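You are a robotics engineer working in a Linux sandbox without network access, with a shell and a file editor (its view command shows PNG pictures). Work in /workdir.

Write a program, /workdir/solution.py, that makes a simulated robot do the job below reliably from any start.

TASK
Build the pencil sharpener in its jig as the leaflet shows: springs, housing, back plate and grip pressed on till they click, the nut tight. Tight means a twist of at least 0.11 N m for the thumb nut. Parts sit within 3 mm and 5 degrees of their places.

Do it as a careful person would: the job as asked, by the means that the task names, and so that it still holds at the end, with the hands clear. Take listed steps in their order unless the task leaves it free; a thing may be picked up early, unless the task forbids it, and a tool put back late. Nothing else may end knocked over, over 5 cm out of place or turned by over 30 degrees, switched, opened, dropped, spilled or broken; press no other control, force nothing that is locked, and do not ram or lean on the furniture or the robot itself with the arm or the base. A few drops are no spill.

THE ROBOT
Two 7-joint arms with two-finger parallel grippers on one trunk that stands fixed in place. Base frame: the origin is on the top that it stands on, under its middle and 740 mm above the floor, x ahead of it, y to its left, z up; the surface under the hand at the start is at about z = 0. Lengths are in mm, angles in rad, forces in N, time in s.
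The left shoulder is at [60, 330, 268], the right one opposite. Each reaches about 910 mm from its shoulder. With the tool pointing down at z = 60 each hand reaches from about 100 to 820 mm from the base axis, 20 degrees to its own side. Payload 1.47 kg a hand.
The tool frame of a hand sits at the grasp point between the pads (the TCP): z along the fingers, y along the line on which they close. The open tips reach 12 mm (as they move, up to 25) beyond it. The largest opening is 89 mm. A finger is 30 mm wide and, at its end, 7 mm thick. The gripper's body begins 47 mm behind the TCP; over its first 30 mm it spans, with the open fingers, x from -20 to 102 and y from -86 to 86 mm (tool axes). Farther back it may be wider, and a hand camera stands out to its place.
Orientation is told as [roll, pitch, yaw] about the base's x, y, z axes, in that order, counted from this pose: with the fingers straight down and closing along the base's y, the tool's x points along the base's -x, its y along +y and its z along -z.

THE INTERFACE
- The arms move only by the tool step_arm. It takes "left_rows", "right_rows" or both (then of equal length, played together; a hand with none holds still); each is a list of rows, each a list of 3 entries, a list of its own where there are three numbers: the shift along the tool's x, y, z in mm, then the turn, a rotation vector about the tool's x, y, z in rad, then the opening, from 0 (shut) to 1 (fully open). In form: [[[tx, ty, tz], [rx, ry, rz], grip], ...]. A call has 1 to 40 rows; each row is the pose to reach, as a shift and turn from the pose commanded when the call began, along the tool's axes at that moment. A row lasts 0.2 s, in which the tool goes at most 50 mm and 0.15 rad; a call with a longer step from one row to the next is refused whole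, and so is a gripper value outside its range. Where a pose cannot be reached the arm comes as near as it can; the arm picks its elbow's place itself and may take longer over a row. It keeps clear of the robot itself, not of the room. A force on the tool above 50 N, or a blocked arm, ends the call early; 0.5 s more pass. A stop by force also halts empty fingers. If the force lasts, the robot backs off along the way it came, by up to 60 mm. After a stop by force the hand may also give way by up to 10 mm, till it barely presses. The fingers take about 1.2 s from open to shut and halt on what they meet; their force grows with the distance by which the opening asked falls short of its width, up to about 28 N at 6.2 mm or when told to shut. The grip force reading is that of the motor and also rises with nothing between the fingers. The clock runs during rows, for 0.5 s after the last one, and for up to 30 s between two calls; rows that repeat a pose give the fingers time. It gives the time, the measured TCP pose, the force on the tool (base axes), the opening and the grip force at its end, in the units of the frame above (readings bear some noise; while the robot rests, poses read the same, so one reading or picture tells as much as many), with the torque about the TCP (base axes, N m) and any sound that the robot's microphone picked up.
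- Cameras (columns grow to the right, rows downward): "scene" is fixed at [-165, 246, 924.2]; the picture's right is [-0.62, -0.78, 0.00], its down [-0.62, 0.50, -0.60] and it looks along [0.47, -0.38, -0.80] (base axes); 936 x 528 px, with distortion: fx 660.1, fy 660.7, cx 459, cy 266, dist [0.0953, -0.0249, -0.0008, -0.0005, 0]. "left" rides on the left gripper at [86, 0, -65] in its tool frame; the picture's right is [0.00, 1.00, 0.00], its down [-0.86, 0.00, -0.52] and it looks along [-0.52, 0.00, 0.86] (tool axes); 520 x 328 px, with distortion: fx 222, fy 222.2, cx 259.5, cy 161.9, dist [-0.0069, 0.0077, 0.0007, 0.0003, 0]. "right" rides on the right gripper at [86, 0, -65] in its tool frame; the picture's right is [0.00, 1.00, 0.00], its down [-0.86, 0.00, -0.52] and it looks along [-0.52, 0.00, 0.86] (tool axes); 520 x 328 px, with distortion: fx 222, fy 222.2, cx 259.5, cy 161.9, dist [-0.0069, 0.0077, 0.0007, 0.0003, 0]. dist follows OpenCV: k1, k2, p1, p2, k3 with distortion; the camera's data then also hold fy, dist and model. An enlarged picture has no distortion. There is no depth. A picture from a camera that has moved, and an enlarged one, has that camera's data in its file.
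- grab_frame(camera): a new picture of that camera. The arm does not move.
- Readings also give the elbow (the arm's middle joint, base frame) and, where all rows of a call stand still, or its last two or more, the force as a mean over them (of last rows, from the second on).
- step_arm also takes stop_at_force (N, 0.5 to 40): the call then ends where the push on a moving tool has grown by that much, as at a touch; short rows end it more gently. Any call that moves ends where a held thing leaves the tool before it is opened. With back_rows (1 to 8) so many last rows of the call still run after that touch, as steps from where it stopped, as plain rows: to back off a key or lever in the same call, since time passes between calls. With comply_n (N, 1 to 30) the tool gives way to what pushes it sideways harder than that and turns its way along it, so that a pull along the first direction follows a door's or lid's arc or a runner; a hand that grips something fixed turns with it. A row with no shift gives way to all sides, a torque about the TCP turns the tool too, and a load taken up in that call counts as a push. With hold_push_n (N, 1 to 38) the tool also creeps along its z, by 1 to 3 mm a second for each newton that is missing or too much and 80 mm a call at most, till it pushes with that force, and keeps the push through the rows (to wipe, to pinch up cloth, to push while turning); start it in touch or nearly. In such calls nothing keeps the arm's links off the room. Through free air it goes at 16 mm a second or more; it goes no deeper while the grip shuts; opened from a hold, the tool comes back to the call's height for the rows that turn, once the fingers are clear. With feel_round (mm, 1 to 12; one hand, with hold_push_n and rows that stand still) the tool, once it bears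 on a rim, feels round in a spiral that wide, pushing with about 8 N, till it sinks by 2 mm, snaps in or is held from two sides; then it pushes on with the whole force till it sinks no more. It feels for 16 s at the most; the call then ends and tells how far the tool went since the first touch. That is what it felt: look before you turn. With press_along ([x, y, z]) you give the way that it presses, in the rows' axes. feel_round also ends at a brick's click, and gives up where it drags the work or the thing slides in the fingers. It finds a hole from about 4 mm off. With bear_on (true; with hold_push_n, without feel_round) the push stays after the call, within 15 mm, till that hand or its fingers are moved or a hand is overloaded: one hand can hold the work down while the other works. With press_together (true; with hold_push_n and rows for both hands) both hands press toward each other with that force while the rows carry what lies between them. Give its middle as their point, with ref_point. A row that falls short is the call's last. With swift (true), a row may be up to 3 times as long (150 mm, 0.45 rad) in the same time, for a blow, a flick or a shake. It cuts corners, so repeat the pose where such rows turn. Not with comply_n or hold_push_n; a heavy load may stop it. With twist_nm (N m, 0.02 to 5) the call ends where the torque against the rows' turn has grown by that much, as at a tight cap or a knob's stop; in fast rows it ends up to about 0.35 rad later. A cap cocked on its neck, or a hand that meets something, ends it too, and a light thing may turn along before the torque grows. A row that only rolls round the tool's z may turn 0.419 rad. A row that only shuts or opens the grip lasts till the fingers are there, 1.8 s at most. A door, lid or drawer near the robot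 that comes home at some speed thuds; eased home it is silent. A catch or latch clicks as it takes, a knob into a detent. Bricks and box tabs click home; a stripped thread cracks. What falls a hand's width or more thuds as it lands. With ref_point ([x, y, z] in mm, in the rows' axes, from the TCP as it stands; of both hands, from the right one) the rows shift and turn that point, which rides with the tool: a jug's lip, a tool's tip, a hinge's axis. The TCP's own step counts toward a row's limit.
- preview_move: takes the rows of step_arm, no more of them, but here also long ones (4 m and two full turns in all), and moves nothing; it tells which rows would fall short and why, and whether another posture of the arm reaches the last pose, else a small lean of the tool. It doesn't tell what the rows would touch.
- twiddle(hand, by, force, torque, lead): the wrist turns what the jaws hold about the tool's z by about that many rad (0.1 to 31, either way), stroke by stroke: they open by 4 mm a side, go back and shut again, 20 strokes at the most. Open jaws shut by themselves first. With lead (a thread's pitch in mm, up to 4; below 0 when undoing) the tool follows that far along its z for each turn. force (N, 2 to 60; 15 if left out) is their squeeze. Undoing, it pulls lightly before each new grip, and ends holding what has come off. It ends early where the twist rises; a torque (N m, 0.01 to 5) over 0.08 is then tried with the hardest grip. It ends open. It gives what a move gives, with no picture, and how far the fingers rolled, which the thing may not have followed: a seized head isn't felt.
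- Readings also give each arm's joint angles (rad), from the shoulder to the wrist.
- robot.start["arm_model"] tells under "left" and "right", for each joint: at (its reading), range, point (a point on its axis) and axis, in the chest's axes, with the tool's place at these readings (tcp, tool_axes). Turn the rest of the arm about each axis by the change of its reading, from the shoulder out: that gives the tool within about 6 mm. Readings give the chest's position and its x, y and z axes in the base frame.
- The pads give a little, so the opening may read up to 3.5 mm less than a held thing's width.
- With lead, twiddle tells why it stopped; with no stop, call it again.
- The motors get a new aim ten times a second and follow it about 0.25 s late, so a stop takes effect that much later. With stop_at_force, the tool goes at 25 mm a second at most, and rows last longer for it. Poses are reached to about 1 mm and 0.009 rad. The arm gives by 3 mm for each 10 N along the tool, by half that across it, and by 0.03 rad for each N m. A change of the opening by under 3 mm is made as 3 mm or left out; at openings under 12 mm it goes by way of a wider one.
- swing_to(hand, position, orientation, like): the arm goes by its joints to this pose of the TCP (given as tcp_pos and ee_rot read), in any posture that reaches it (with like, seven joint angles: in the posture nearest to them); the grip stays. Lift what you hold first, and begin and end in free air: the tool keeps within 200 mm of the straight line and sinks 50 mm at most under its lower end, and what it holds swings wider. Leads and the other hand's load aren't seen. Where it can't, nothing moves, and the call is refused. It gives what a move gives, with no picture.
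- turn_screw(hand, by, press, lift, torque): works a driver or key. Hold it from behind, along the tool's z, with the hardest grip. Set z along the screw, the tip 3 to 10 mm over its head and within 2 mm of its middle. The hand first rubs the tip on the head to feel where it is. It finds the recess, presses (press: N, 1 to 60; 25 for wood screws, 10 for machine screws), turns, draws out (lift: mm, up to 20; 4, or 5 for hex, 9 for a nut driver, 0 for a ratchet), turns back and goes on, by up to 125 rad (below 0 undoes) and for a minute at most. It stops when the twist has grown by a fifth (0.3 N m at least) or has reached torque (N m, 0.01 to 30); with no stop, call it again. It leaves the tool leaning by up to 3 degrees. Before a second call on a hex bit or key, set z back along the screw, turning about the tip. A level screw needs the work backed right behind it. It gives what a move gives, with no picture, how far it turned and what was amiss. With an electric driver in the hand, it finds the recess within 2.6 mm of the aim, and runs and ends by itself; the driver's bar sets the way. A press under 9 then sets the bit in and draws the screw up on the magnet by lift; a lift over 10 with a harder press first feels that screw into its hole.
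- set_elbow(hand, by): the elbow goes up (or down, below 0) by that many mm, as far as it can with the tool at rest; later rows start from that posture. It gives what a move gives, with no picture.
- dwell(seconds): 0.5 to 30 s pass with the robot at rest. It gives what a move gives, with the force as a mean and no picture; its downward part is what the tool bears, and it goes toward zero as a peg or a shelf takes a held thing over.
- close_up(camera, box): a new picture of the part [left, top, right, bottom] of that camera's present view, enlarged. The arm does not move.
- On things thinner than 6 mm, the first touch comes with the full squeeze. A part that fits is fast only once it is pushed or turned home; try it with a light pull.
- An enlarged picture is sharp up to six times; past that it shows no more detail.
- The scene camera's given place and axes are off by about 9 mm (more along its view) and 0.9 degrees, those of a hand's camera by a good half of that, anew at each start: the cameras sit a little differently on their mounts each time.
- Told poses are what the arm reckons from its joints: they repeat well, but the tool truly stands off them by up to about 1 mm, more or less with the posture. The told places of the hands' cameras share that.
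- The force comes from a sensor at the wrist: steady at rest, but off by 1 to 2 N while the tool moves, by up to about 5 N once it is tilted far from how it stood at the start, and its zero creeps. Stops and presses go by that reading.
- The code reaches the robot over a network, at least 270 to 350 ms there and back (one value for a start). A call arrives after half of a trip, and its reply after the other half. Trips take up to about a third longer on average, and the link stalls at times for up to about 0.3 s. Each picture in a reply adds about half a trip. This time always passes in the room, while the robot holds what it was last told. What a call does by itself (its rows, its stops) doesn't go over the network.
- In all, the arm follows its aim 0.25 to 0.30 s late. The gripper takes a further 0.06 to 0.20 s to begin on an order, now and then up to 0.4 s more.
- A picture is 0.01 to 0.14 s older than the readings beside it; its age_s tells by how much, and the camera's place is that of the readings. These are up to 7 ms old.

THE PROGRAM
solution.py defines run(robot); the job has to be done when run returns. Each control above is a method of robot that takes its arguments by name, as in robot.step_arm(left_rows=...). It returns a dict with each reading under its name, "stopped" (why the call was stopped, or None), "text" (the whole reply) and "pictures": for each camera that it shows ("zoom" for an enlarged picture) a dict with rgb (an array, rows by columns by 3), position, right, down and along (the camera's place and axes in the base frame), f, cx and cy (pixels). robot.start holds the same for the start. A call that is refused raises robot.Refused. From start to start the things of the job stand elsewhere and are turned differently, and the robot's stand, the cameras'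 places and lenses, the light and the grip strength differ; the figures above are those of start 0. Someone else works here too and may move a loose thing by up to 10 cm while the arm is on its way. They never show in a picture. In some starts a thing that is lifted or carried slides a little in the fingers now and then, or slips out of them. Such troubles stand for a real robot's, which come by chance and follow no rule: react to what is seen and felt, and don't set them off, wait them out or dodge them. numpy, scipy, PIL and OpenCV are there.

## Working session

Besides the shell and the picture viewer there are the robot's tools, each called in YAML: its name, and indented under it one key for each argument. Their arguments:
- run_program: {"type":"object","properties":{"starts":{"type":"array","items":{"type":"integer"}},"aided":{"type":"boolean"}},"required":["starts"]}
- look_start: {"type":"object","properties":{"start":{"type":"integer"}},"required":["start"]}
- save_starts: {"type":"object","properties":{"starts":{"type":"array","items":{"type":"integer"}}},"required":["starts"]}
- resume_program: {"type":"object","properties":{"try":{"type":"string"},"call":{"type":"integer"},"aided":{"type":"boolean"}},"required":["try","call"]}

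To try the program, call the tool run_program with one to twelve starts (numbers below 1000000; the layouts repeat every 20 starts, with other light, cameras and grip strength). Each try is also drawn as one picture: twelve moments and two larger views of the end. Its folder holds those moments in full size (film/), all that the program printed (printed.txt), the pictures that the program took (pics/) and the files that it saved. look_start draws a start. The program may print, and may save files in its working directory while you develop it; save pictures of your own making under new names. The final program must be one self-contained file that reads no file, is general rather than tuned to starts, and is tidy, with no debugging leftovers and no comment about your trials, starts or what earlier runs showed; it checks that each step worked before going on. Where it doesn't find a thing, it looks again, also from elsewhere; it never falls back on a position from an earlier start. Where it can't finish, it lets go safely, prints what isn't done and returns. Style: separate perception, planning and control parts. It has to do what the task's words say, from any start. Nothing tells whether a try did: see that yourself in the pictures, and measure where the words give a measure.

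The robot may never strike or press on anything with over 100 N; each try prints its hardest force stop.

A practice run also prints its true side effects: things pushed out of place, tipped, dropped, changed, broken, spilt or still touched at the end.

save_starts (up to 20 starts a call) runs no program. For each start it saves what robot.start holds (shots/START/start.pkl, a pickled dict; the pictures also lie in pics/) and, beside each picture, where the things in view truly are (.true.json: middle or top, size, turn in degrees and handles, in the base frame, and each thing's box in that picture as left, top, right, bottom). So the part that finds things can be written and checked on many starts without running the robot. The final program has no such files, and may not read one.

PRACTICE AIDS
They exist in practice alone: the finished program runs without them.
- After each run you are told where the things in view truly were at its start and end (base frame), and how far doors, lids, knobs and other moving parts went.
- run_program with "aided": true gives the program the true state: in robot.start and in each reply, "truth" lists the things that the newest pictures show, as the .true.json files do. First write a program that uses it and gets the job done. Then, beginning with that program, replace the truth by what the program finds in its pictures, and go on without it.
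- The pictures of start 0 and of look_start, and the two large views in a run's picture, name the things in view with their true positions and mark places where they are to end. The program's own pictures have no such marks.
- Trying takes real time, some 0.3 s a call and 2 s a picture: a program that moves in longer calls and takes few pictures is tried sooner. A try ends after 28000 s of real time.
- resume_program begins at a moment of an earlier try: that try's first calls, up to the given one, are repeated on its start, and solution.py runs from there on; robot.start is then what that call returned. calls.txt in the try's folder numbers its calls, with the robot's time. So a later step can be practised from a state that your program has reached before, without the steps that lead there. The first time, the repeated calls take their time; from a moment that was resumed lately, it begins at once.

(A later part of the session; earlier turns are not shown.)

run_program:
  starts: [163,183,152,127,121,128,129,130,131,133,134,135]
  aided: true

```text
start 163: the program ran to its end; ended at 1600 s after 941 calls; force stops 0; side effects: pressed on wallx- with the arm or base; picture: runs/047_start163/film.png
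truly, at the start (base frame, mm): chuck middle [252.0, 318.0, 23.0], turned -142.0 degrees; front plate middle [505.0, 284.0, 29.0], turned -137.0 degrees; bush middle [144.0, 262.0, 7.0], turned -142.0 degrees; spindle middle [192.0, -9.0, 44.0], turned -122.0 degrees; fluted roller middle [164.0, -53.0, 26.0], turned -122.0 degrees; ring gear middle [48.0, 163.0, 4.0], turned -94.0 degrees; clear drawer middle [296.0, 243.0, 27.0], turned -98.0 degrees; crank middle [-35.0, 91.0, 12.0], turned -103.0 degrees; feed spring middle [140.0, -91.0, 27.0], turned -122.0 degrees; feed spring middle [116.0, -129.0, 27.0], turned -122.0 degrees; housing middle [520.0, 411.0, 26.0], turned -150.0 degrees; back plate middle [413.0, 197.0, 6.0], turned -11.0 degrees; thumb nut middle [-90.0, -119.0, 7.0], turned -143.0 degrees; crank grip middle [13.0, -145.0, 13.0], turned -169.0 degrees; leaflet middle [535.0, 36.0, 133.0], turned -142.0 degrees
truly, at the end (base frame, mm): chuck middle [272.0, 124.0, 33.0], turned -135.0 degrees; front plate middle [247.0, 149.0, 52.0], turned -135.0 degrees; clear drawer middle [228.0, 169.0, 50.0], turned -135.0 degrees; collar middle [266.0, 131.0, 95.0], turned 63.0 degrees; crank middle [250.0, 147.0, 111.0], turned 135.0 degrees; housing middle [247.0, 149.0, 57.0], turned -135.0 degrees; back plate middle [247.0, 149.0, 86.0], turned -135.0 degrees; thumb nut middle [265.0, 132.0, 115.0], turned 35.0 degrees; crank grip middle [232.0, 164.0, 119.0], turned 96.0 degrees; leaflet middle [535.0, 36.0, 133.0], turned -142.0 degrees; pegged block middle [156.0, -66.0, 12.0], turned -122.0 degrees
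Setback in 'fit the grip': a move of the right arm ended early: the arm fell short.
Setback in 'fit the grip': a move of the right arm ended early: stopped in row 3 (right hand): the arm was blocked (forearm on something out
The sharpener is built.

start 183: the program ran to its end; ended at 1601 s after 920 calls; force stops 0; side effects: pressed on wallx- with the arm or base; picture: runs/047_start183/film.png
truly, at the start (base frame, mm): chuck middle [252.0, 318.0, 23.0], turned -142.0 degrees; front plate middle [505.0, 284.0, 29.0], turned -137.0 degrees; bush middle [144.0, 262.0, 7.0], turned -142.0 degrees; spindle middle [192.0, -9.0, 44.0], turned -122.0 degrees; fluted roller middle [164.0, -53.0, 26.0], turned -122.0 degrees; ring gear middle [48.0, 163.0, 4.0], turned -94.0 degrees; clear drawer middle [296.0, 243.0, 27.0], turned -98.0 degrees; collar middle [166.0, 62.0, 4.0], turned -124.0 degrees; crank middle [-35.0, 91.0, 12.0], turned -103.0 degrees; feed spring middle [140.0, -91.0, 27.0], turned -122.0 degrees; feed spring middle [116.0, -129.0, 27.0], turned -122.0 degrees; housing middle [520.0, 411.0, 26.0], turned -150.0 degrees; back plate middle [413.0, 197.0, 6.0], turned -11.0 degrees; thumb nut middle [-90.0, -119.0, 7.0], turned -143.0 degrees; crank grip middle [13.0, -145.0, 13.0], turned -169.0 degrees; leaflet middle [535.0, 36.0, 133.0], turned -142.0 degrees
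truly, at the end (base frame, mm): chuck middle [272.0, 124.0, 33.0], turned -135.0 degrees; front plate middle [248.0, 149.0, 52.0], turned -135.0 degrees; spindle middle [264.0, 133.0, 77.0], turned 126.0 degrees; clear drawer middle [228.0, 169.0, 50.0], turned -135.0 degrees; collar middle [266.0, 131.0, 95.0], turned 83.0 degrees; crank middle [250.0, 146.0, 111.0], turned 135.0 degrees; housing middle [248.0, 149.0, 57.0], turned -135.0 degrees; back plate middle [248.0, 149.0, 86.0], turned -135.0 degrees; thumb nut middle [265.0, 131.0, 115.0], turned 45.0 degrees; crank grip middle [232.0, 164.0, 120.0], turned 91.0 degrees; leaflet middle [535.0, 36.0, 133.0], turned -142.0 degrees; pegged block middle [156.0, -66.0, 12.0], turned -122.0 degrees
Setback in 'fit the grip': a move of the right arm ended early: the arm fell short.
The sharpener is built.

start 152: the program ran to its end; ended at 1748 s after 1017 calls; force stops 0; side effects: none; picture: runs/047_start152/film.png
truly, at the start (base frame, mm): chuck middle [95.0, -82.0, 23.0], turned -69.0 degrees; front plate middle [197.0, 123.0, 29.0], turned -73.0 degrees; bush middle [102.0, -201.0, 7.0], turned -123.0 degrees; spindle middle [299.0, -312.0, 44.0], turned -95.0 degrees; fluted roller middle [294.0, -363.0, 26.0], turned -95.0 degrees; ring gear middle [148.0, -403.0, 4.0], turned -55.0 degrees; clear drawer middle [189.0, -55.0, 27.0], turned -88.0 degrees; collar middle [135.0, -285.0, 4.0], turned -92.0 degrees; crank middle [208.0, -493.0, 12.0], turned -87.0 degrees; feed spring middle [290.0, -408.0, 27.0], turned -95.0 degrees; feed spring middle [287.0, -453.0, 27.0], turned -95.0 degrees; housing middle [297.0, 240.0, 26.0], turned -121.0 degrees; back plate middle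 [320.0, -42.0, 6.0], turned 11.0 degrees; thumb nut middle [73.0, -432.0, 7.0], turned -121.0 degrees; crank grip middle [159.0, -502.0, 13.0], turned -58.0 degrees; leaflet middle [489.0, -76.0, 133.0], turned -95.0 degrees
truly, at the end (base frame, mm): chuck middle [255.0, -170.0, 33.0], turned -90.0 degrees; front plate middle [221.0, -170.0, 52.0], turned -90.0 degrees; spindle middle [243.0, -170.0, 77.0], turned 170.0 degrees; collar middle [246.0, -170.0, 95.0], turned 58.0 degrees; crank middle [224.0, -170.0, 111.0], turned -180.0 degrees; housing middle [221.0, -170.0, 57.0], turned -90.0 degrees; back plate middle [221.0, -170.0, 86.0], turned -90.0 degrees; thumb nut middle [245.0, -170.0, 115.0], turned -119.0 degrees; crank grip middle [199.0, -170.0, 119.0], turned 19.0 degrees; leaflet middle [489.0, -76.0, 133.0], turned -95.0 degrees; pegged block middle [293.0, -378.0, 12.0], turned -95.0 degrees
Setback in 'fit the thumb nut': the part slipped out of the fingers.
The sharpener is built.

start 127: the program ran to its end; ended at 583 s after 410 calls; force stops 0; side effects: cs drawer is still touched; picture: runs/047_start127/film.png
truly, at the start (base frame, mm): chuck middle [137.0, 16.0, 23.0], turned -72.0 degrees; front plate middle [135.0, 215.0, 29.0], turned -78.0 degrees; bush middle [284.0, -141.0, 7.0], turned -81.0 degrees; spindle middle [403.0, -212.0, 44.0], turned -113.0 degrees; fluted roller middle [383.0, -260.0, 26.0], turned -113.0 degrees; clear drawer middle [67.0, 123.0, 27.0], turned -119.0 degrees; collar middle [222.0, -189.0, 4.0], turned -129.0 degrees; crank middle [250.0, -253.0, 12.0], turned -117.0 degrees; feed spring middle [366.0, -301.0, 27.0], turned -113.0 degrees; feed spring middle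 [348.0, -343.0, 27.0], turned -113.0 degrees; housing middle [331.0, 302.0, 26.0], turned -78.0 degrees; back plate middle [293.0, 131.0, 6.0], turned 1.0 degrees; leaflet middle [558.0, 30.0, 133.0], turned -90.0 degrees; pegged block middle [377.0, -273.0, 12.0], turned -113.0 degrees
truly, at the end (base frame, mm): front plate middle [220.0, -70.0, 52.0], turned -90.0 degrees; bush middle [246.0, -71.0, 38.0], turned -91.0 degrees; spindle middle [403.0, -212.0, 44.0], turned -113.0 degrees; fluted roller middle [383.0, -260.0, 26.0], turned -113.0 degrees; clear drawer middle [79.0, 154.0, 87.0], turned -119.0 degrees; crank middle [250.0, -253.0, 12.0], turned -117.0 degrees; feed spring middle [262.0, -54.0, 46.0], turned -159.0 degrees; feed spring middle [230.0, -87.0, 46.0], turned -155.0 degrees; housing middle [331.0, 302.0, 26.0], turned -78.0 degrees; back plate middle [293.0, 131.0, 6.0], turned 1.0 degrees
Setback in 'fit the drawer': the right arm can't get to any of the places.
Setback in 'fit the drawer': the right arm refused a move: it found no way there; nothing moved.
Setback in 'fit the drawer': the right arm refused a move: it found no way there; nothing moved.
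Setback in 'fit the drawer': the right arm refused a move: it found no way there; nothing moved.
Setback in 'fit the drawer': the right arm refused a move: it found no way there; nothing moved.
Setback in 'fit the drawer': the right arm refused a move: it found no way there; nothing moved.
Setback in 'fit the drawer': the right arm refused a move: it found no way there; nothing moved.
Setback in 'fit the drawer': the right arm refused a move: it found no way there; nothing moved.
Setback in 'fit the drawer': the right arm refused a move: it found no way there; nothing moved.
Setback in 'fit the drawer': the right arm refused a move: it found no way there; nothing moved.
Stopped: can't fit the drawer

start 121: the program ran to its end; ended at 2224 s after 1131 calls; force stops 0; side effects: none; picture: runs/047_start121/film.png
truly, at the start (base frame, mm): chuck middle [134.0, -44.0, 23.0], turned -127.0 degrees; front plate middle [279.0, 174.0, 29.0], turned -70.0 degrees; bush middle [162.0, -162.0, 7.0], turned -114.0 degrees; spindle middle [386.0, -283.0, 44.0], turned -98.0 degrees; fluted roller middle [379.0, -334.0, 26.0], turned -98.0 degrees; ring gear middle [131.0, -224.0, 4.0], turned -78.0 degrees; clear drawer middle [129.0, 44.0, 27.0], turned -103.0 degrees; collar middle [215.0, -284.0, 4.0], turned -74.0 degrees; crank middle [257.0, -438.0, 12.0], turned -128.0 degrees; feed spring middle [373.0, -378.0, 27.0], turned -98.0 degrees; feed spring middle [367.0, -423.0, 27.0], turned -98.0 degrees; back plate middle [305.0, 37.0, 6.0], turned -14.0 degrees; thumb nut middle [181.0, -415.0, 7.0], turned -99.0 degrees; crank grip middle [290.0, -355.0, 13.0], turned -85.0 degrees; leaflet middle [586.0, -146.0, 133.0], turned -81.0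 degrees; pegged block middle [377.0, -348.0, 12.0], turned -98.0 degrees
truly, at the end (base frame, mm): front plate middle [271.0, -119.0, 52.0], turned -90.0 degrees; bush middle [297.0, -119.0, 38.0], turned -122.0 degrees; spindle middle [326.0, -330.0, 7.0], turned 114.0 degrees; fluted roller middle [380.0, -334.0, 26.0], turned -98.0 degrees; ring gear middle [131.0, -224.0, 4.0], turned -78.0 degrees; clear drawer middle [243.0, -119.0, 50.0], turned -90.0 degrees; collar middle [215.0, -284.0, 4.0], turned -74.0 degrees; crank middle [257.0, -438.0, 12.0], turned -128.0 degrees; feed spring middle [313.0, -103.0, 46.0], turned -110.0 degrees; feed spring middle [280.0, -136.0, 46.0], turned -122.0 degrees; back plate middle [305.0, 37.0, 6.0], turned -14.0 degrees; thumb nut middle [181.0, -415.0, 7.0], turned -99.0 degrees; crank grip middle [290.0, -366.0, 13.0], turned -111.0 degrees; pegged block middle [378.0, -349.0, 12.0], turned -98.0 degrees; leaflet middle [586.0, -146.0, 133.0], turned -81.0 degrees
Setback in 'fit the chuck': the chuck isn't where it was.
Setback in 'fit the drawer': the part slipped out of the fingers.
Setback in 'fit the drawer': a move of the right arm ended early: stopped in row 1 (right hand): the held thing left the tool; the commanded
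Setback in 'fit the drawer': the drawer isn't where it was.
Setback in 'fit the drawer': the drawer isn't where it was.
Setback in 'fit the drawer': the drawer isn't where it was.
Setback in 'fit the spindle': dropped on purpose.

start 128: the program ran to its end; ended at 911 s after 469 calls; force stops 0; side effects: none; picture: runs/047_start128/film.png
truly, at the start (base frame, mm): chuck middle [169.0, -10.0, 23.0], turned -91.0 degrees; front plate middle [211.0, 184.0, 29.0], turned -73.0 degrees; bush middle [147.0, -149.0, 7.0], turned -54.0 degrees; spindle middle [312.0, -240.0, 44.0], turned -79.0 degrees; fluted roller middle [321.0, -291.0, 26.0], turned -79.0 degrees; ring gear middle [137.0, -243.0, 4.0], turned -51.0 degrees; clear drawer middle [173.0, 70.0, 27.0], turned -118.0 degrees; collar middle [253.0, -303.0, 4.0], turned -107.0 degrees; feed spring middle [330.0, -335.0, 27.0], turned -79.0 degrees; feed spring middle [338.0, -379.0, 27.0], turned -79.0 degrees; housing middle [278.0, 280.0, 26.0], turned -88.0 degrees; back plate middle [310.0, 41.0, 6.0], turned -3.0 degrees; crank grip middle [327.0, -499.0, 13.0], turned -56.0 degrees; leaflet middle [524.0, -123.0, 133.0], turned -84.0 degrees; pegged block middle [324.0, -305.0, 12.0], turned -79.0 degrees
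truly, at the end (base frame, mm): chuck middle [305.0, -120.0, 33.0], turned -89.0 degrees; front plate middle [270.0, -120.0, 52.0], turned -90.0 degrees; bush middle [296.0, -120.0, 38.0], turned -68.0 degrees; spindle middle [312.0, -240.0, 44.0], turned -79.0 degrees; fluted roller middle [321.0, -291.0, 26.0], turned -79.0 degrees; ring gear middle [137.0, -243.0, 4.0], turned -51.0 degrees; clear drawer middle [179.0, 14.0, 21.0], turned 12.0 degrees; collar middle [253.0, -303.0, 4.0], turned -107.0 degrees; crank middle [240.0, -436.0, 12.0], turned -98.0 degrees; feed spring middle [313.0, -104.0, 46.0], turned -119.0 degrees; feed spring middle [280.0, -137.0, 46.0], turned -114.0 degrees; housing middle [278.0, 280.0, 26.0], turned -88.0 degrees; back plate middle [310.0, 41.0, 6.0], turned -3.0 degrees; thumb nut middle [125.0, -406.0, 7.0], turned -81.0 degrees; crank grip middle [327.0, -499.0, 13.0], turned -56.0 degrees; leaflet middle [524.0, -123.0, 133.0], turned -84.0 degrees
Setback in 'fit the drawer': dropped on purpose.
Setback in 'fit the drawer': the drawer isn't where it was.
Setback in 'fit the drawer': the drawer isn't where it was.
Setback in 'fit the drawer': the drawer isn't where it was.
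Setback in 'fit the drawer': the drawer isn't where it was.
Setback in 'fit the drawer': the drawer isn't where it was.
Setback in 'fit the drawer': the drawer isn't where it was.
Setback in 'fit the drawer': the drawer isn't where it was.
Setback in 'fit the drawer': the drawer isn't where it was.
Setback in 'fit the drawer': the drawer isn't where it was.
Stopped: can't fit the drawer

start 129: the program ran to its end; ended at 579 s after 346 calls; force stops 0; side effects: cs front is still touched; picture: runs/047_start129/film.png
truly, at the start (base frame, mm): chuck middle [125.0, -40.0, 23.0], turned -82.0 degrees; front plate middle [188.0, 111.0, 29.0], turned -98.0 degrees; bush middle [124.0, -271.0, 7.0], turned -87.0 degrees; spindle middle [308.0, -315.0, 44.0], turned -81.0 degrees; fluted roller middle [316.0, -365.0, 26.0], turned -81.0 degrees; clear drawer middle [177.0, 31.0, 27.0], turned -91.0 degrees; collar middle [193.0, -294.0, 4.0], turned -94.0 degrees; crank middle [211.0, -529.0, 12.0], turned -89.0 degrees; feed spring middle [323.0, -410.0, 27.0], turned -81.0 degrees; feed spring middle [329.0, -454.0, 27.0], turned -81.0 degrees; housing middle [163.0, 212.0, 26.0], turned -104.0 degrees; back plate middle [283.0, -21.0, 6.0], turned -21.0 degrees; thumb nut middle [337.0, -526.0, 7.0], turned -91.0 degrees; crank grip middle [153.0, -578.0, 13.0], turned -79.0 degrees; leaflet middle [516.0, -199.0, 133.0], turned -81.0 degrees; pegged block middle [318.0, -380.0, 12.0], turned -81.0 degrees
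truly, at the end (base frame, mm): chuck middle [254.0, -170.0, 33.0], turned -90.0 degrees; front plate middle [252.0, -187.0, 308.0], turned -49.0 degrees; bush middle [323.0, -237.0, 7.0], turned -43.0 degrees; spindle middle [308.0, -315.0, 44.0], turned -81.0 degrees; fluted roller middle [316.0, -365.0, 26.0], turned -81.0 degrees; ring gear middle [167.0, -411.0, 4.0], turned -40.0 degrees; clear drawer middle [177.0, 31.0, 27.0], turned -91.0 degrees; collar middle [193.0, -294.0, 4.0], turned -94.0 degrees; crank middle [211.0, -529.0, 12.0], turned -89.0 degrees; feed spring middle [323.0, -410.0, 27.0], turned -81.0 degrees; feed spring middle [329.0, -454.0, 27.0], turned -81.0 degrees; housing middle [163.0, 212.0, 26.0], turned -104.0 degrees; back plate middle [283.0, -21.0, 6.0], turned -21.0 degrees; thumb nut middle [337.0, -526.0, 7.0], turned -91.0 degrees; crank grip middle [153.0, -578.0, 13.0], turned -79.0 degrees; leaflet middle [516.0, -199.0, 133.0], turned -81.0 degrees
Setback in 'fit the chuck': the chuck isn't where it was.
Setback in 'fit the front plate': the part slipped out of the fingers.
Stopped: the front plate is nowhere to be seen

start 130: the program ran to its end; ended at 1678 s after 998 calls; force stops 0; side effects: none; picture: runs/047_start130/film.png
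truly, at the start (base frame, mm): chuck middle [225.0, -1.0, 23.0], turned -95.0 degrees; front plate middle [215.0, 159.0, 29.0], turned -104.0 degrees; bush middle [248.0, -220.0, 7.0], turned -89.0 degrees; spindle middle [309.0, -230.0, 44.0], turned -78.0 degrees; fluted roller middle [320.0, -281.0, 26.0], turned -78.0 degrees; ring gear middle [167.0, -366.0, 4.0], turned -48.0 degrees; clear drawer middle [143.0, -9.0, 27.0], turned -100.0 degrees; collar middle [214.0, -299.0, 4.0], turned -70.0 degrees; crank middle [227.0, -469.0, 12.0], turned -98.0 degrees; feed spring middle [329.0, -325.0, 27.0], turned -78.0 degrees; feed spring middle [339.0, -369.0, 27.0], turned -78.0 degrees; housing middle [350.0, 270.0, 26.0], turned -85.0 degrees; back plate middle [341.0, 82.0, 6.0], turned -5.0 degrees; thumb nut middle [194.0, -546.0, 7.0], turned -89.0 degrees; crank grip middle [237.0, -351.0, 13.0], turned -113.0 degrees; leaflet middle [530.0, -234.0, 133.0], turned -100.0 degrees
truly, at the end (base frame, mm): chuck middle [304.0, -121.0, 33.0], turned -90.0 degrees; front plate middle [270.0, -120.0, 52.0], turned -90.0 degrees; bush middle [296.0, -121.0, 38.0], turned -68.0 degrees; spindle middle [292.0, -121.0, 77.0], turned 179.0 degrees; fluted roller middle [285.0, -121.0, 64.0], turned -89.0 degrees; ring gear middle [295.0, -120.0, 75.0], turned -45.0 degrees; clear drawer middle [240.0, -121.0, 50.0], turned -90.0 degrees; collar middle [214.0, -299.0, 4.0], turned -70.0 degrees; crank middle [227.0, -469.0, 12.0], turned -98.0 degrees; feed spring middle [312.0, -104.0, 46.0], turned -140.0 degrees; feed spring middle [279.0, -137.0, 46.0], turned -115.0 degrees; housing middle [188.0, 31.0, 26.0], turned -90.0 degrees; back plate middle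 [341.0, 82.0, 6.0], turned -5.0 degrees; thumb nut middle [194.0, -546.0, 7.0], turned -89.0 degrees; crank grip middle [237.0, -351.0, 13.0], turned -113.0 degrees; leaflet middle [530.0, -234.0, 133.0], turned -100.0 degrees
Setback in 'fit the spindle': dropped on purpose.
Setback in 'fit the housing': the housing has slid in the fingers.
Setback in 'fit the housing': the housing catches on something.
Setback in 'fit the housing': the housing has slid in the fingers.
Setback in 'fit the housing': the housing catches on something.
Setback in 'fit the housing': the housing has slid in the fingers.
Setback in 'fit the housing': the housing has slid in the fingers.
Setback in 'fit the housing': the housing has slid in the fingers.
Setback in 'fit the housing': the housing has slid in the fingers.
Setback in 'fit the housing': the housing has slid in the fingers.
Setback in 'fit the housing': the housing has slid in the fingers.
Stopped: can't fit the housing

start 131: the program ran to its end; ended at 860 s after 421 calls; force stops 0; side effects: none; picture: runs/047_start131/film.png
truly, at the start (base frame, mm): chuck middle [144.0, -48.0, 23.0], turned -103.0 degrees; front plate middle [179.0, 194.0, 29.0], turned -85.0 degrees; bush middle [114.0, -161.0, 7.0], turned -88.0 degrees; spindle middle [369.0, -310.0, 44.0], turned -88.0 degrees; fluted roller middle [370.0, -362.0, 26.0], turned -88.0 degrees; ring gear middle [292.0, -296.0, 4.0], turned -87.0 degrees; clear drawer middle [226.0, -20.0, 27.0], turned -108.0 degrees; collar middle [157.0, -259.0, 4.0], turned -93.0 degrees; feed spring middle [372.0, -407.0, 27.0], turned -88.0 degrees; feed spring middle [373.0, -452.0, 27.0], turned -88.0 degrees; housing middle [323.0, 274.0, 26.0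], turned -98.0 degrees; back plate middle [334.0, 49.0, 6.0], turned -25.0 degrees; crank grip middle [424.0, -428.0, 13.0], turned -88.0 degrees; leaflet middle [568.0, -10.0, 133.0], turned -77.0 degrees; pegged block middle [371.0, -377.0, 12.0], turned -88.0 degrees
truly, at the end (base frame, mm): chuck middle [305.0, -120.0, 33.0], turned -90.0 degrees; front plate middle [271.0, -119.0, 52.0], turned -90.0 degrees; bush middle [297.0, -120.0, 38.0], turned 155.0 degrees; spindle middle [396.0, -292.0, 9.0], turned -168.0 degrees; fluted roller middle [370.0, -362.0, 26.0], turned -88.0 degrees; ring gear middle [292.0, -296.0, 4.0], turned -87.0 degrees; clear drawer middle [243.0, -119.0, 50.0], turned -90.0 degrees; collar middle [157.0, -259.0, 4.0], turned -93.0 degrees; crank middle [137.0, -392.0, 12.0], turned -78.0 degrees; feed spring middle [313.0, -103.0, 46.0], turned -116.0 degrees; feed spring middle [280.0, -136.0, 46.0], turned -112.0 degrees; housing middle [323.0, 274.0, 26.0], turned -98.0 degrees; back plate middle [334.0, 49.0, 6.0], turned -25.0 degrees; thumb nut middle [149.0, -515.0, 7.0], turned -89.0 degrees; crank grip middle [424.0, -428.0, 13.0], turned -88.0 degrees; leaflet middle [568.0, -10.0, 133.0], turned -77.0 degrees
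Setback in 'fit the spindle': dropped on purpose.
Setback in 'fit the spindle': there is no way to take the spindle.
Setback in 'fit the spindle': there is no way to take the spindle.
Setback in 'fit the spindle': there is no way to take the spindle.
Setback in 'fit the spindle': there is no way to take the spindle.
Setback in 'fit the spindle': there is no way to take the spindle.
Setback in 'fit the spindle': there is no way to take the spindle.
Setback in 'fit the spindle': there is no way to take the spindle.
Setback in 'fit the spindle': there is no way to take the spindle.
Setback in 'fit the spindle': there is no way to take the spindle.
Stopped: can't fit the spindle

start 133: the program ran to its end; ended at 355 s after 198 calls; force stops 0; side effects: cs front is still touched; picture: runs/047_start133/film.png
truly, at the start (base frame, mm): front plate middle [363.0, 146.0, 29.0], turned -90.0 degrees; bush middle [344.0, -243.0, 7.0], turned -99.0 degrees; spindle middle [335.0, -341.0, 44.0], turned -59.0 degrees; fluted roller middle [362.0, -385.0, 26.0], turned -59.0 degrees; ring gear middle [229.0, -421.0, 4.0], turned -30.0 degrees; clear drawer middle [238.0, -43.0, 27.0], turned -96.0 degrees; collar middle [201.0, -338.0, 4.0], turned -74.0 degrees; crank middle [121.0, -447.0, 12.0], turned -124.0 degrees; feed spring middle [385.0, -424.0, 27.0], turned -59.0 degrees; feed spring middle [408.0, -462.0, 27.0], turned -59.0 degrees; housing middle [280.0, 249.0, 26.0], turned -110.0 degrees; back plate middle [374.0, 14.0, 6.0], turned -23.0 degrees; thumb nut middle [143.0, -521.0, 7.0], turned -71.0 degrees; crank grip middle [357.0, -573.0, 13.0], turned -91.0 degrees; leaflet middle [580.0, -42.0, 133.0], turned -80.0 degrees
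truly, at the end (base frame, mm): chuck middle [304.0, -172.0, 36.0], turned -90.0 degrees; front plate middle [296.0, -187.0, 285.0], turned -67.0 degrees; bush middle [344.0, -243.0, 7.0], turned -99.0 degrees; spindle middle [335.0, -341.0, 44.0], turned -59.0 degrees; fluted roller middle [362.0, -385.0, 26.0], turned -59.0 degrees; ring gear middle [229.0, -421.0, 4.0], turned -30.0 degrees; clear drawer middle [238.0, -43.0, 27.0], turned -96.0 degrees; collar middle [201.0, -338.0, 4.0], turned -74.0 degrees; crank middle [121.0, -447.0, 12.0], turned -124.0 degrees; feed spring middle [385.0, -424.0, 27.0], turned -59.0 degrees; feed spring middle [408.0, -462.0, 27.0], turned -59.0 degrees; housing middle [280.0, 249.0, 26.0], turned -110.0 degrees; back plate middle [374.0, 14.0, 6.0], turned -23.0 degrees; thumb nut middle [143.0, -521.0, 7.0], turned -71.0 degrees; crank grip middle [357.0, -573.0, 13.0], turned -91.0 degrees; leaflet middle [580.0, -42.0, 133.0], turned -80.0 degrees
Setback in 'fit the front plate': the part slipped out of the fingers.
Stopped: the front plate is nowhere to be seen

start 134: the program ran to its end; ended at 1039 s after 564 calls; force stops 0; side effects: none; picture: runs/047_start134/film.png
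truly, at the start (base frame, mm): chuck middle [129.0, -24.0, 23.0], turned -82.0 degrees; front plate middle [129.0, 113.0, 29.0], turned -96.0 degrees; bush middle [154.0, -90.0, 7.0], turned -122.0 degrees; spindle middle [321.0, -275.0, 44.0], turned -76.0 degrees; fluted roller middle [333.0, -326.0, 26.0], turned -76.0 degrees; ring gear middle [118.0, -207.0, 4.0], turned -47.0 degrees; clear drawer middle [208.0, -4.0, 27.0], turned -102.0 degrees; collar middle [231.0, -319.0, 4.0], turned -68.0 degrees; crank middle [163.0, -340.0, 12.0], turned -80.0 degrees; feed spring middle [344.0, -369.0, 27.0], turned -76.0 degrees; feed spring middle [355.0, -413.0, 27.0], turned -76.0 degrees; housing middle [268.0, 279.0, 26.0], turned -92.0 degrees; back plate middle [304.0, 63.0, 6.0], turned -12.0 degrees; crank grip middle [426.0, -454.0, 13.0], turned -118.0 degrees; leaflet middle [528.0, -58.0, 133.0], turned -98.0 degrees; pegged block middle [337.0, -340.0, 12.0], turned -76.0 degrees
truly, at the end (base frame, mm): chuck middle [305.0, -120.0, 33.0], turned -89.0 degrees; front plate middle [271.0, -120.0, 52.0], turned -90.0 degrees; bush middle [296.0, -120.0, 38.0], turned -157.0 degrees; spindle middle [252.0, -176.0, 8.0], turned 78.0 degrees; fluted roller middle [333.0, -326.0, 26.0], turned -76.0 degrees; ring gear middle [118.0, -207.0, 4.0], turned -47.0 degrees; clear drawer middle [243.0, -120.0, 50.0], turned -90.0 degrees; collar middle [231.0, -319.0, 4.0], turned -68.0 degrees; crank middle [163.0, -340.0, 12.0], turned -80.0 degrees; feed spring middle [313.0, -103.0, 46.0], turned -113.0 degrees; feed spring middle [280.0, -137.0, 46.0], turned -110.0 degrees; housing middle [268.0, 279.0, 26.0], turned -92.0 degrees; back plate middle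 [304.0, 63.0, 6.0], turned -12.0 degrees; thumb nut middle [243.0, -503.0, 7.0], turned -128.0 degrees; crank grip middle [426.0, -454.0, 13.0], turned -118.0 degrees; leaflet middle [528.0, -58.0, 133.0], turned -98.0 degrees
Setback in 'fit the spindle': dropped on purpose.
Setback in 'fit the spindle': there is no way to take the spindle.
Setback in 'fit the spindle': there is no way to take the spindle.
Setback in 'fit the spindle': there is no way to take the spindle.
Setback in 'fit the spindle': there is no way to take the spindle.
Setback in 'fit the spindle': there is no way to take the spindle.
Setback in 'fit the spindle': there is no way to take the spindle.
Setback in 'fit the spindle': there is no way to take the spindle.
Setback in 'fit the spindle': there is no way to take the spindle.
Setback in 'fit the spindle': there is no way to take the spindle.
Stopped: can't fit the spindle

start 135: the program ran to its end; ended at 893 s after 470 calls; force stops 0; side effects: none; picture: runs/047_start135/film.png
truly, at the start (base frame, mm): chuck middle [134.0, -144.0, 23.0], turned -78.0 degrees; front plate middle [150.0, 137.0, 29.0], turned -73.0 degrees; bush middle [182.0, -279.0, 7.0], turned -96.0 degrees; spindle middle [350.0, -306.0, 44.0], turned -93.0 degrees; fluted roller middle [348.0, -357.0, 26.0], turned -93.0 degrees; ring gear middle [215.0, -413.0, 4.0], turned -30.0 degrees; clear drawer middle [139.0, -38.0, 27.0], turned -105.0 degrees; collar middle [145.0, -241.0, 4.0], turned -78.0 degrees; crank middle [282.0, -451.0, 12.0], turned -89.0 degrees; feed spring middle [345.0, -402.0, 27.0], turned -93.0 degrees; feed spring middle [343.0, -447.0, 27.0], turned -93.0 degrees; housing middle [385.0, 237.0, 26.0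], turned -55.0 degrees; back plate middle [343.0, -23.0, 6.0], turned -11.0 degrees; thumb nut middle [148.0, -507.0, 7.0], turned -103.0 degrees; crank grip middle [400.0, -526.0, 13.0], turned -94.0 degrees; leaflet middle [541.0, -64.0, 133.0], turned -81.0 degrees
truly, at the end (base frame, mm): chuck middle [305.0, -170.0, 33.0], turned -90.0 degrees; front plate middle [270.0, -170.0, 52.0], turned -90.0 degrees; bush middle [296.0, -170.0, 38.0], turned 66.0 degrees; spindle middle [267.0, -237.0, 11.0], turned -87.0 degrees; fluted roller middle [347.0, -357.0, 26.0], turned -93.0 degrees; ring gear middle [215.0, -413.0, 4.0], turned -30.0 degrees; clear drawer middle [242.0, -170.0, 50.0], turned -90.0 degrees; collar middle [145.0, -241.0, 4.0], turned -78.0 degrees; crank middle [282.0, -451.0, 12.0], turned -89.0 degrees; feed spring middle [312.0, -153.0, 46.0], turned -118.0 degrees; feed spring middle [280.0, -186.0, 46.0], turned -115.0 degrees; housing middle [385.0, 237.0, 26.0], turned -55.0 degrees; back plate middle [343.0, -23.0, 6.0], turned -11.0 degrees; thumb nut middle [148.0, -507.0, 7.0], turned -103.0 degrees; crank grip middle [400.0, -526.0, 13.0], turned -94.0 degrees; leaflet middle [541.0, -64.0, 133.0], turned -81.0 degrees
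Setback in 'fit the spindle': dropped on purpose.
Setback in 'fit the spindle': there is no way to take the spindle.
Setback in 'fit the spindle': there is no way to take the spindle.
Setback in 'fit the spindle': there is no way to take the spindle.
Setback in 'fit the spindle': there is no way to take the spindle.
Setback in 'fit the spindle': there is no way to take the spindle.
Setback in 'fit the spindle': there is no way to take the spindle.
Setback in 'fit the spindle': there is no way to take the spindle.
Setback in 'fit the spindle': there is no way to take the spindle.
Setback in 'fit the spindle': there is no way to take the spindle.
Stopped: can't fit the spindle
```

```bash
cd /workdir; for s in 129 133; do echo "#### $s"; head -1 runs/047_start$s/log.txt; awk '/== fit the front/,0' runs/047_start$s/log.txt | cut -c1-230 | head -40; done
```

```text
#### 129
PLAN {'spindle': 'B'}
== fit the front plate call 223 t 358.7 real 458 cpu 33 pics 57
   approach right FETCH [475.86   1.27 108.14   0.16  -0.  ] w8 aside0 lean0 c0.7 t369.0
  022 locate front plate 0.69 [-0.6 1.2 -0.3|-0.000 -0.000 -0.001] True truth[ 0.  -0.  -0.1] yaw -98.0 tilt 0
  023 locate front plate 0.73 [-0.1 0.5 -0.2|-0.000 -0.000 0.000] True truth[ 0.1 -0.5  0.1] yaw -98.0 tilt 0
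  024 locate_held front plate 0.76 (firm 0.76 loose 0.76) [-0.3 -0.5 0.0|0.000 -0.003 0.003]  truth[ 0.6 -0.6 -0.1] yaw -98.0 tilt 0
  025 locate_held front plate 0.77 (firm 0.77 loose 0.77) [-0.3 -0.5 -0.0|0.001 -0.003 0.002]  truth[ 0.9  0.1 -0.4] yaw -98.0 tilt 0
   grasp w 8.0 now 8.0 F[-0.3 -0.2 -1. ]
  026 locate_held front plate 0.77 (firm 0.77 loose 0.77) [-0.3 -0.5 -0.0|0.001 -0.003 0.002]  truth[ 0.8  0.2 -0.5] yaw -98.0 tilt 0
   # 244 step_arm touch  [311.7, 159.8, 52.4] t 392.6
   set_down [550.58   1.1   87.4    0.33  -0.  ]
   approach right fit [534.04   1.09 104.57  -1.24  -0.  ] w58 aside0.0 lean0.0 c0.3 t405.2
  027 locate front plate 0.70 [0.6 0.4 -0.2|-0.000 -0.000 0.002] True truth[-0.  -0.4 -0.2] yaw -98.0 tilt 0
  028 locate front plate 0.69 [0.4 0.3 -0.2|-0.000 0.000 -0.002] True truth[-0.4 -0.7 -0. ] yaw -98.0 tilt 0
  029 locate_held front plate 0.69 (firm 0.69 loose 0.69) [-0.3 -0.6 -0.3|0.004 -0.003 -0.002]  truth[-0.4 -0.2  0.1] yaw -98.0 tilt 0
   # 258 step_arm stopped in row 1 (right hand): the held thing left the tool; the commanded pose is now the measured one  [305.8, 144.4, 51.8] t 415.9
!! Setback in 'fit the front plate': the part slipped out of the fingers. call 258
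   seek front plate 0.06 [178.03 168.78]
   seek_fallen 030 front plate 0.16 at [294.65 144.64  72.73] tilt 0.72 views 6 truth[-22.7  23.1  84.3] yaw 82.0 tilt 0
   seek front plate 0.16 [179.44  58.14]
   seek_fallen 031 front plate 0.16 at [179.44  58.14   0.4 ] tilt 0.00 views 6 truth[ 122.6 -104.2  277.6] yaw -112.0 tilt 0
   seek front plate 0.16 [259.74 134.16]
   seek_fallen 032 front plate 0.16 at [259.74 134.16   0.4 ] tilt 0.00 views 6 truth[ -82.4 -153.8  277.6] yaw 116.0 tilt 0
   seek front plate 0.14 [ 127.76 -270.25]
   seek_fallen 033 front plate 0.14 at [ 209.92 -433.24    0.08] tilt 0.01 views 6 truth[134.3 178.3 277.6] yaw -67.0 tilt 0
   seek front plate 0.11 [ 33.42 200.29]
   seek_fallen 034 front plate 0.16 at [ 69.48 113.76   0.3 ] tilt 0.01 views 6 truth[139.2 -85.9 277.4] yaw -158.0 tilt 0
   seek front plate 0.18 [ 159.65 -445.83]
   seek_fallen 035 front plate 0.18 at [ 159.65 -445.83    0.4 ] tilt 0.00 views 6 truth[ -90.7 -135.6  277.6] yaw 110.0 tilt 0
   seek front plate 0.15 [294.3   39.54]
   seek_fallen 036 front plate 0.15 at [294.3   39.54   0.4 ] tilt 0.00 views 6 truth[ -8.   93.2 277.6] yaw -21.0 tilt 0
   seek front plate 0.13 [ 129.82 -525.52]
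   seek_fallen 037 front plate 0.16 at [  80.47 -478.06    0.56] tilt 0.02 views 6 truth[ 56.5 -97.6 277.7] yaw -158.0 tilt 0
!! Stopped: the front plate is nowhere to be seen call 346
== end call 346 t 579.3 real 864 cpu 97 pics 113
#### 133
PLAN {'drawer': 'B', 'spindle': 'B'}
== fit the front plate call 96 t 163.5 real 242 cpu 23 pics 39
   approach right fit [566.71   1.   104.57  -0.99  -0.  ] w58 aside0.0 lean0.0 c0.2 t172.8
  010 locate front plate 0.69 [-0.1 0.2 -0.2|-0.000 -0.000 -0.000] True truth[ 0.5  0.4 -0.2] yaw -90.0 tilt 0
  011 locate front plate 0.70 [-0.2 0.0 0.1|0.000 0.000 -0.001] True truth[ 0.7  0.4 -0.3] yaw -90.0 tilt 0
  012 locate_held front plate 0.68 (firm 0.68 loose 0.68) [-0.5 0.0 0.0|0.003 -0.000 -0.006]  truth[ 0.5 -0.3 -0.4] yaw -90.0 tilt 0
  013 locate_held front plate 0.70 (firm 0.70 loose 0.70) [-0.5 -0.0 0.0|0.003 -0.000 -0.007]  truth[0.2 0.2 0. ] yaw -90.0 tilt 0
   grasp w 58.1 now 58.1 F[-0.1  0.  -0.7]
   # 113 swing_to stopped (right hand): the held thing left the tool; the commanded pose is now the measured one  [275.5, -169.0, 98.3] t 195.5
!! Setback in 'fit the front plate': the part slipped out of the fingers. call 113
   seek front plate 0.02 [ 427.97 -146.02]
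   seek_fallen 014 front plate 0.16 at [ 270.3  -143.26  103.71] tilt 0.10 views 6 truth[-1.8  0.8 11.2] yaw 50.0 tilt 2
   seek front plate 0.16 [ 414.68 -251.18]
   seek_fallen 015 front plate 0.16 at [ 414.68 -251.18    0.4 ] tilt 0.00 views 6 truth[ 19.6  35.2 255.6] yaw -74.0 tilt 2
   seek front plate 0.19 [249.9  -11.92]
   seek_fallen 016 front plate 0.19 at [249.9  -11.92   0.4 ] tilt 0.00 views 6 truth[ 53.8 -28.7 255.6] yaw -121.0 tilt 2
   seek front plate 0.17 [ 164.03 -520.29]
   seek_fallen 017 front plate 0.17 at [ 164.03 -520.29    0.4 ] tilt 0.00 views 6 truth[125.1  59.6 255.6] yaw -122.0 tilt 2
   seek front plate 0.18 [357.01 156.81]
   seek_fallen 018 front plate 0.18 at [357.01 156.81   0.4 ] tilt 0.00 views 6 truth[  25.4 -100.   255.6] yaw 169.0 tilt 2
   seek front plate 0.19 [ 326.52 -497.12]
   seek_fallen 019 front plate 0.19 at [ 326.52 -497.12    0.4 ] tilt 0.00 views 6 truth[-18.8 -90.9 255.6] yaw 145.0 tilt 2
   seek front plate 0.18 [379.73 127.04]
   seek_fallen 020 front plate 0.18 at [379.73 127.04   0.4 ] tilt 0.00 views 6 truth[-95.1  49.  255.6] yaw 37.0 tilt 1
   seek front plate 0.18 [ 141.55 -498.7 ]
   seek_fallen 021 front plate 0.18 at [ 141.55 -498.7     0.4 ] tilt 0.00 views 6 truth[103.8 -69.3 255.6] yaw -147.0 tilt 1
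!! Stopped: the front plate is nowhere to be seen call 198
== end call 198 t 354.8 real 584 cpu 86 pics 91
```

```bash
cd /workdir && sed -n 311,350p src/15_parts.py; grep -h "approach.*FETCH" -A1 runs/04[5-7]_*/log.txt | grep -v "^--" | paste - - | awk '{print $0}' | sed -E 's/.*approach (\w+) FETCH.* (w[0-9.]+) .*locate ([a-z]+( [a-z]+)?) .*/\1 \2 \3/' | sort | uniq -c | sort -rn | head -20; grep -h "slipped out\|held thing left" runs/04[4-7]_*/log.txt | grep '^!!' | sed -E "s/.*fit the ([a-z0-9 ]+)'.*/\1/" | sort | uniq -c
```

```text
CRANK_SAG = 0.16
TRUNK, ARM_BASE = trunk_shape(), arm_base_shape()
JIG = Part("jig", jig_shape(), seat=flat(), sure=0.22)
BLOCK = Part("pegged block", block_shape())
LEAFLET = Part("leaflet", leaflet_shape())
CHUCK = Part("chuck", chuck_shape(), 1, flat(0, 0, 10), [(21, JIG)], grasps(-11.75, 0, 3, 46),
             grasps(*RODS[0], 20, 5, ways=12) + grasps(*RODS[1], 20, 5, ways=12))
FRONT = Part("front plate", front_plate_shape(), 1, flat(0, 0, 22.5), [(38, JIG)], grasps(-20, 0, 2, 58),
             grasps(*POSTS[0], 28, 8, ways=12) + grasps(*POSTS[1], 28, 8, ways=12))
SPRINGS = [Part(f"spring {i + 1}", spring_shape(), ROUND, flat(x, y, 30.5), [(30, CHUCK)], grasps(0, 0, 20, 10, 0.75 * np.pi),
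                rest=2.2, clicks=True) for i, (x, y) in enumerate(RODS)]
BUSH = Part("bush", sleeve_shape(8, 14, 4.05, "brass"), ROUND, flat(0, 0, 30.5), [(48, FRONT), (8, FRONT)],
            grasps(0, 0, 8, 16, 1.25 * np.pi, aside=12.7), grasps(0, 0, 2, 16, ways=1), rest=1.5, slides_home=True, touch=1.5)
DRAWER = Part("drawer", drawer_shape(), 1, flat(-54, 0, 22.5), [(16, FRONT)], grasps(0, 0, 32, 46),
              grasps(0, 0, 32, 42, np.pi / 2), sure=0.42, sure_fallen=0.4)
SPINDLE = Part("spindle", spindle_shape(), 1, flat(0, 0, 34.5, np.pi), [(14, BUSH)], grasps(0, 0, 46, 8, 0),
               grasps(0, 0, 50, 8, ways=12), leeway=6, sure_fallen=0.4, leans=(-0.4, 0.7))
ROLLER = Part("roller", roller_shape(), ROUND, flat(-ROLLER_ORBIT, 0, 49.5), [(29, SPINDLE)], grasps(0, 0, 20, 12),
              rest=13, slides_home=True, peek=3)
RING = Part("ring gear", ring_gear_shape(), 2, flat(0, 0, 70.5), [(14, FRONT)], grasps(0, 0, 2, 42, 0.75 * np.pi),
            [Grasp(0, 0, 1.5, 42, 0.75 * np.pi + turn) for turn in (0, -0.3, 0.3, -0.55, 0.55)] + [Grasp(0, 0, 1.5, 56, np.pi / 4)])
HOUSING = Part("housing", housing_shape(), 1, flat(0, 0, 30.5), [(56, FRONT), (8, FRONT)], grasps(-26, 0, 36, 58),
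               grasps(-80.5, 0, 36, 3, np.pi / 2) + grasps(28.5, 0, 36, 3, np.pi / 2), rest=1.4, clicks=True)
BACK = Part("back plate", back_plate_shape(), 1, flat(0, 0, 79.5), [(41, SPINDLE), (7, HOUSING)], grasps(-22, 0, 4.5, 58),
            rest=0.7, clicks=True)
COLLAR = Part("collar", sleeve_shape(9, 8, 4.85, "black"), ROUND, flat(0, 0, 90.5), [(32, SPINDLE)], grasps(0, 0, 2, 18, ways=4),
              grasps(0, 0, 0.6, 18, ways=1), peek=8)
CRANK = Part("crank", crank_shape(), 1, flat(0, 0, 99.5), [(23, SPINDLE)], grasps(-8, 0, 2, 18),
             grasps(-CRANK_LENGTH, 0, 10, 5, ways=24), peek=8)
NUT = Part("thumb nut", nut_shape(), ROUND, flat(0, 0, 107.5), [(15, SPINDLE)], grasps(0, 0, 5, 24, ways=4),
           grasps(0, 0, 0.8, 24, ways=1), rest=5, peek=12, touch=3)
GRIP = Part("grip", grip_shape(), ROUND, flat(-CRANK_LENGTH, 0, 107.5), [(20, CRANK)], grasps(0, 0, 10, 17, ways=4),
            rest=0.9, clicks=True, peek=6, sure=0.38)
STEPS = [CHUCK, FRONT, *SPRINGS, BUSH, DRAWER, SPINDLE, ROLLER, RING, HOUSING, BACK, COLLAR, CRANK, NUT, GRIP]
PEGS = {SPINDLE: flat(-70, 0, 2), ROLLER: flat(-15, 0, 12), SPRINGS[0]: flat(30, 0, 12), SPRINGS[1]: flat(75, 0, 12)}
TURNING = [SPINDLE, ROLLER, CRANK, NUT, GRIP]


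     28 right w5 chuck
     25 right w16 bush
     23 right w46 drawer
     18 right w8 spindle
     17 right w18 collar
     13 right w42 ring gear
     12 right w8 front plate
      9 right w42 drawer
      7 right w5 crank
      7 right w24 thumb nut
      6 left w5 crank
      5 left w56 ring gear
      4 left w58 housing
      3 right w18 crank
      2 left w17 grip
      2 left w16 bush
      1 right w56 ring gear
      1 right w3 housing
      1 right w17 grip
      1 bush
      4 chuck
      2 crank
      5 drawer
      8 front plate
      1 ring gear
      4 thumb nut
```

```bash
cd /workdir && for s in 127 128; do echo "#### $s"; head -1 runs/047_start$s/log.txt; awk '/== fit the drawer/,0' runs/047_start$s/log.txt | cut -c1-230 | head -42; done
```

```text
#### 127
PLAN {'drawer': 'A', 'spindle': 'B'}
== fit the drawer call 266 t 420.9 real 638 cpu 47 pics 79
   approach right fit [453.51   1.56 102.63  -2.07  -0.  ] w46 aside0.0 lean0.0 c0.5 t431.7
  064 locate drawer 0.57 [1.2 0.0 0.2|0.000 -0.000 0.001] True truth[ 0.1  0.1 -0.6] yaw -119.0 tilt 0
  065 locate drawer 0.51 [0.5 -0.5 -0.2|0.000 -0.000 0.001] True truth[-0.1  0.7 -0.4] yaw -119.0 tilt 0
  066 locate_held drawer 0.62 (firm 0.62 loose 0.62) [0.1 0.5 0.1|-0.006 -0.008 -0.001]  truth[ 0.6  0.5 -0.5] yaw -119.0 tilt 0
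  067 locate_held drawer 0.63 (firm 0.63 loose 0.63) [0.0 0.5 -0.0|-0.006 -0.003 -0.001]  truth[ 0.4  0.  -0.8] yaw -119.0 tilt 0
   grasp w 46.1 now 46.1 F[ 0.1 -0.1 -1. ]
   # 283 swing_to REFUSED it found no way there; nothing moved
   # 285 swing_to REFUSED it found no way there; nothing moved
   # 287 swing_to REFUSED it found no way there; nothing moved
   # 289 swing_to REFUSED it found no way there; nothing moved
   # 291 swing_to REFUSED it found no way there; nothing moved
   # 293 swing_to REFUSED it found no way there; nothing moved
   # 295 swing_to REFUSED it found no way there; nothing moved
   # 297 swing_to REFUSED it found no way there; nothing moved
   # 299 swing_to REFUSED it found no way there; nothing moved
   # 301 swing_to REFUSED it found no way there; nothing moved
   # 303 swing_to REFUSED it found no way there; nothing moved
   # 305 swing_to REFUSED it found no way there; nothing moved
   # 307 swing_to REFUSED it found no way there; nothing moved
   # 309 swing_to REFUSED it found no way there; nothing moved
   # 311 swing_to REFUSED it found no way there; nothing moved
   # 313 swing_to REFUSED it found no way there; nothing moved
   # 315 swing_to REFUSED it found no way there; nothing moved
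   # 317 swing_to REFUSED it found no way there; nothing moved
   # 319 swing_to REFUSED it found no way there; nothing moved
   # 321 swing_to REFUSED it found no way there; nothing moved
   # 323 swing_to REFUSED it found no way there; nothing moved
   # 325 swing_to REFUSED it found no way there; nothing moved
   # 327 swing_to REFUSED it found no way there; nothing moved
   # 329 swing_to REFUSED it found no way there; nothing moved
   # 331 swing_to REFUSED it found no way there; nothing moved
!! Setback in 'fit the drawer': the right arm can't get to any of the places. call 331
   # 333 swing_to REFUSED it found no way there; nothing moved
   # 335 swing_to REFUSED it found no way there; nothing moved
   # 337 swing_to REFUSED it found no way there; nothing moved
   # 339 swing_to REFUSED it found no way there; nothing moved
   # 341 swing_to REFUSED it found no way there; nothing moved
!! Setback in 'fit the drawer': the right arm refused a move: it found no way there; nothing moved. call 341
   # 343 swing_to REFUSED it found no way there; nothing moved
!! Setback in 'fit the drawer': the right arm refused a move: it found no way there; nothing moved. call 343
   # 345 swing_to REFUSED it found no way there; nothing moved
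#### 128
PLAN {'drawer': 'B'}
== fit the drawer call 235 t 385.4 real 553 cpu 35 pics 74
   approach right fit [416.49   1.29 102.63  -1.8   -0.  ] w46 aside0.0 lean0.0 c0.4 t395.6
  059 locate drawer 0.56 [0.5 -1.3 -0.0|0.000 -0.000 0.007] True truth[-0.8  0.7 -0.4] yaw -118.0 tilt 0
  060 locate drawer 0.51 [-0.9 0.5 -0.3|0.000 0.000 -0.002] True truth[-0.2 -0.1 -0.2] yaw -118.0 tilt 0
  061 locate_held drawer 0.61 (firm 0.61 loose 0.61) [0.0 0.5 0.3|-0.008 -0.004 -0.000]  truth[ 0.   0.4 -0.8] yaw -118.0 tilt 0
  062 locate_held drawer 0.62 (firm 0.62 loose 0.62) [0.2 0.5 0.0|-0.007 -0.002 -0.000]  truth[-0.2  0.9 -1.3] yaw -118.0 tilt 0
   grasp w 45.9 now 45.9 F[ 0.1  0.3 -0.6]
DROP B drawer [223.97 -25.91  79.51]
!! Setback in 'fit the drawer': dropped on purpose. call 251
   seek drawer 0.07 [166.19  -0.19]
   seek_fallen 063 drawer 0.47 at [186.99   5.77  20.81] tilt 1.56 views 6 truth[-0.5 -0.1 -0.1] yaw -77.0 tilt 90
   approach right FETCH [344.02   1.28  90.69  -1.07   0.  ] w46 aside-13 lean0 c3.4 t460.3
  064 locate drawer 0.48 [-0.0 -0.4 0.1|0.005 -0.000 0.000] True truth[-0.6  0.4 -0.1] yaw -77.0 tilt 90
  065 locate drawer 0.49 [-0.3 -0.1 -0.6|0.009 -0.000 0.000] True truth[-1.2  0.6  0.2] yaw -77.0 tilt 90
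  066 locate_held drawer 0.59 (firm 0.59 loose 0.59) [0.3 0.9 -0.3|-0.002 0.012 0.014]  truth[-0.6  1.3  0.1] yaw -78.0 tilt 90
  067 locate_held drawer 0.53 (firm 0.53 loose 0.53) [0.4 1.1 -0.4|-0.002 0.012 0.021]  truth[-0.8  1.8  0.4] yaw -78.0 tilt 90
   grasp w 45.9 now 45.9 F[ 0.2  0.2 -0.5]
  068 locate_held drawer 0.53 (firm 0.53 loose 0.53) [0.4 1.1 -0.4|-0.002 0.012 0.021]  truth[-0.9  1.8 -0.6] yaw -78.0 tilt 90
   # 285 step_arm touch  [179.7, 11.9, 31.4] t 485.8
   set_down [361.66   1.23  66.4    0.55   0.  ]
   seek drawer 0.07 [180.66  12.31]
   seek_fallen 069 drawer 0.49 at [184.83 -13.25  19.94] tilt 1.56 views 6 truth[-0.1  0.8  0.6] yaw 12.0 tilt 90
   approach right FETCH [401.8    1.29  94.91   0.49   0.47] w46 aside13 lean0.47 c0.1 t533.6
  070 locate drawer 0.15 [0.0 -0.2 -4.9|-0.024 0.000 -0.000] False truth[-1.6  5.5  0.7] yaw 12.0 tilt 90
!! Setback in 'fit the drawer': the drawer isn't where it was. call 307
   seek drawer 0.08 [181.13   9.61]
   seek_fallen 071 drawer 0.48 at [185.01 -13.5   20.15] tilt 1.55 views 6 truth[-0.2  1.1  0.4] yaw 12.0 tilt 90
   approach right FETCH [401.55   1.29  95.1    0.49   0.47] w46 aside13 lean0.47 c0.1 t577.8
  072 locate drawer 0.24 [0.1 0.0 -1.8|-0.012 0.000 -0.000] False truth[-0.9  2.7  0.3] yaw 12.0 tilt 90
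!! Setback in 'fit the drawer': the drawer isn't where it was. call 327
   seek drawer 0.08 [179.35  17.18]
   seek_fallen 073 drawer 0.48 at [185.23 -13.6   19.93] tilt 1.55 views 6 truth[-0.4  1.2  0.6] yaw 12.0 tilt 90
   approach right FETCH [401.48   1.29  94.92   0.49   0.47] w46 aside13 lean0.47 c0.1 t623.2
  074 locate drawer 0.23 [0.1 0.0 -1.8|-0.015 0.000 -0.000] False truth[-1.2  2.8  0.5] yaw 12.0 tilt 90
!! Setback in 'fit the drawer': the drawer isn't where it was. call 347
   seek drawer 0.08 [179.28  17.22]
   seek_fallen 075 drawer 0.49 at [185.29 -13.26  20.11] tilt 1.55 views 6 truth[-0.5  0.8  0.4] yaw 12.0 tilt 90
   approach right FETCH [401.86   1.29  95.14   0.49   0.47] w46 aside13 lean0.47 c0.1 t668.6
  076 locate drawer 0.24 [0.2 -0.2 -2.6|-0.013 0.000 -0.000] False truth[-1.2  3.3  0.2] yaw 12.0 tilt 90
!! Setback in 'fit the drawer': the drawer isn't where it was. call 367
   seek drawer 0.08 [179.41  17.21]
   seek_fallen 077 drawer 0.49 at [185.12 -13.49  20.19] tilt 1.55 views 6 truth[-0.3  1.1  0.4] yaw 12.0 tilt 90
```

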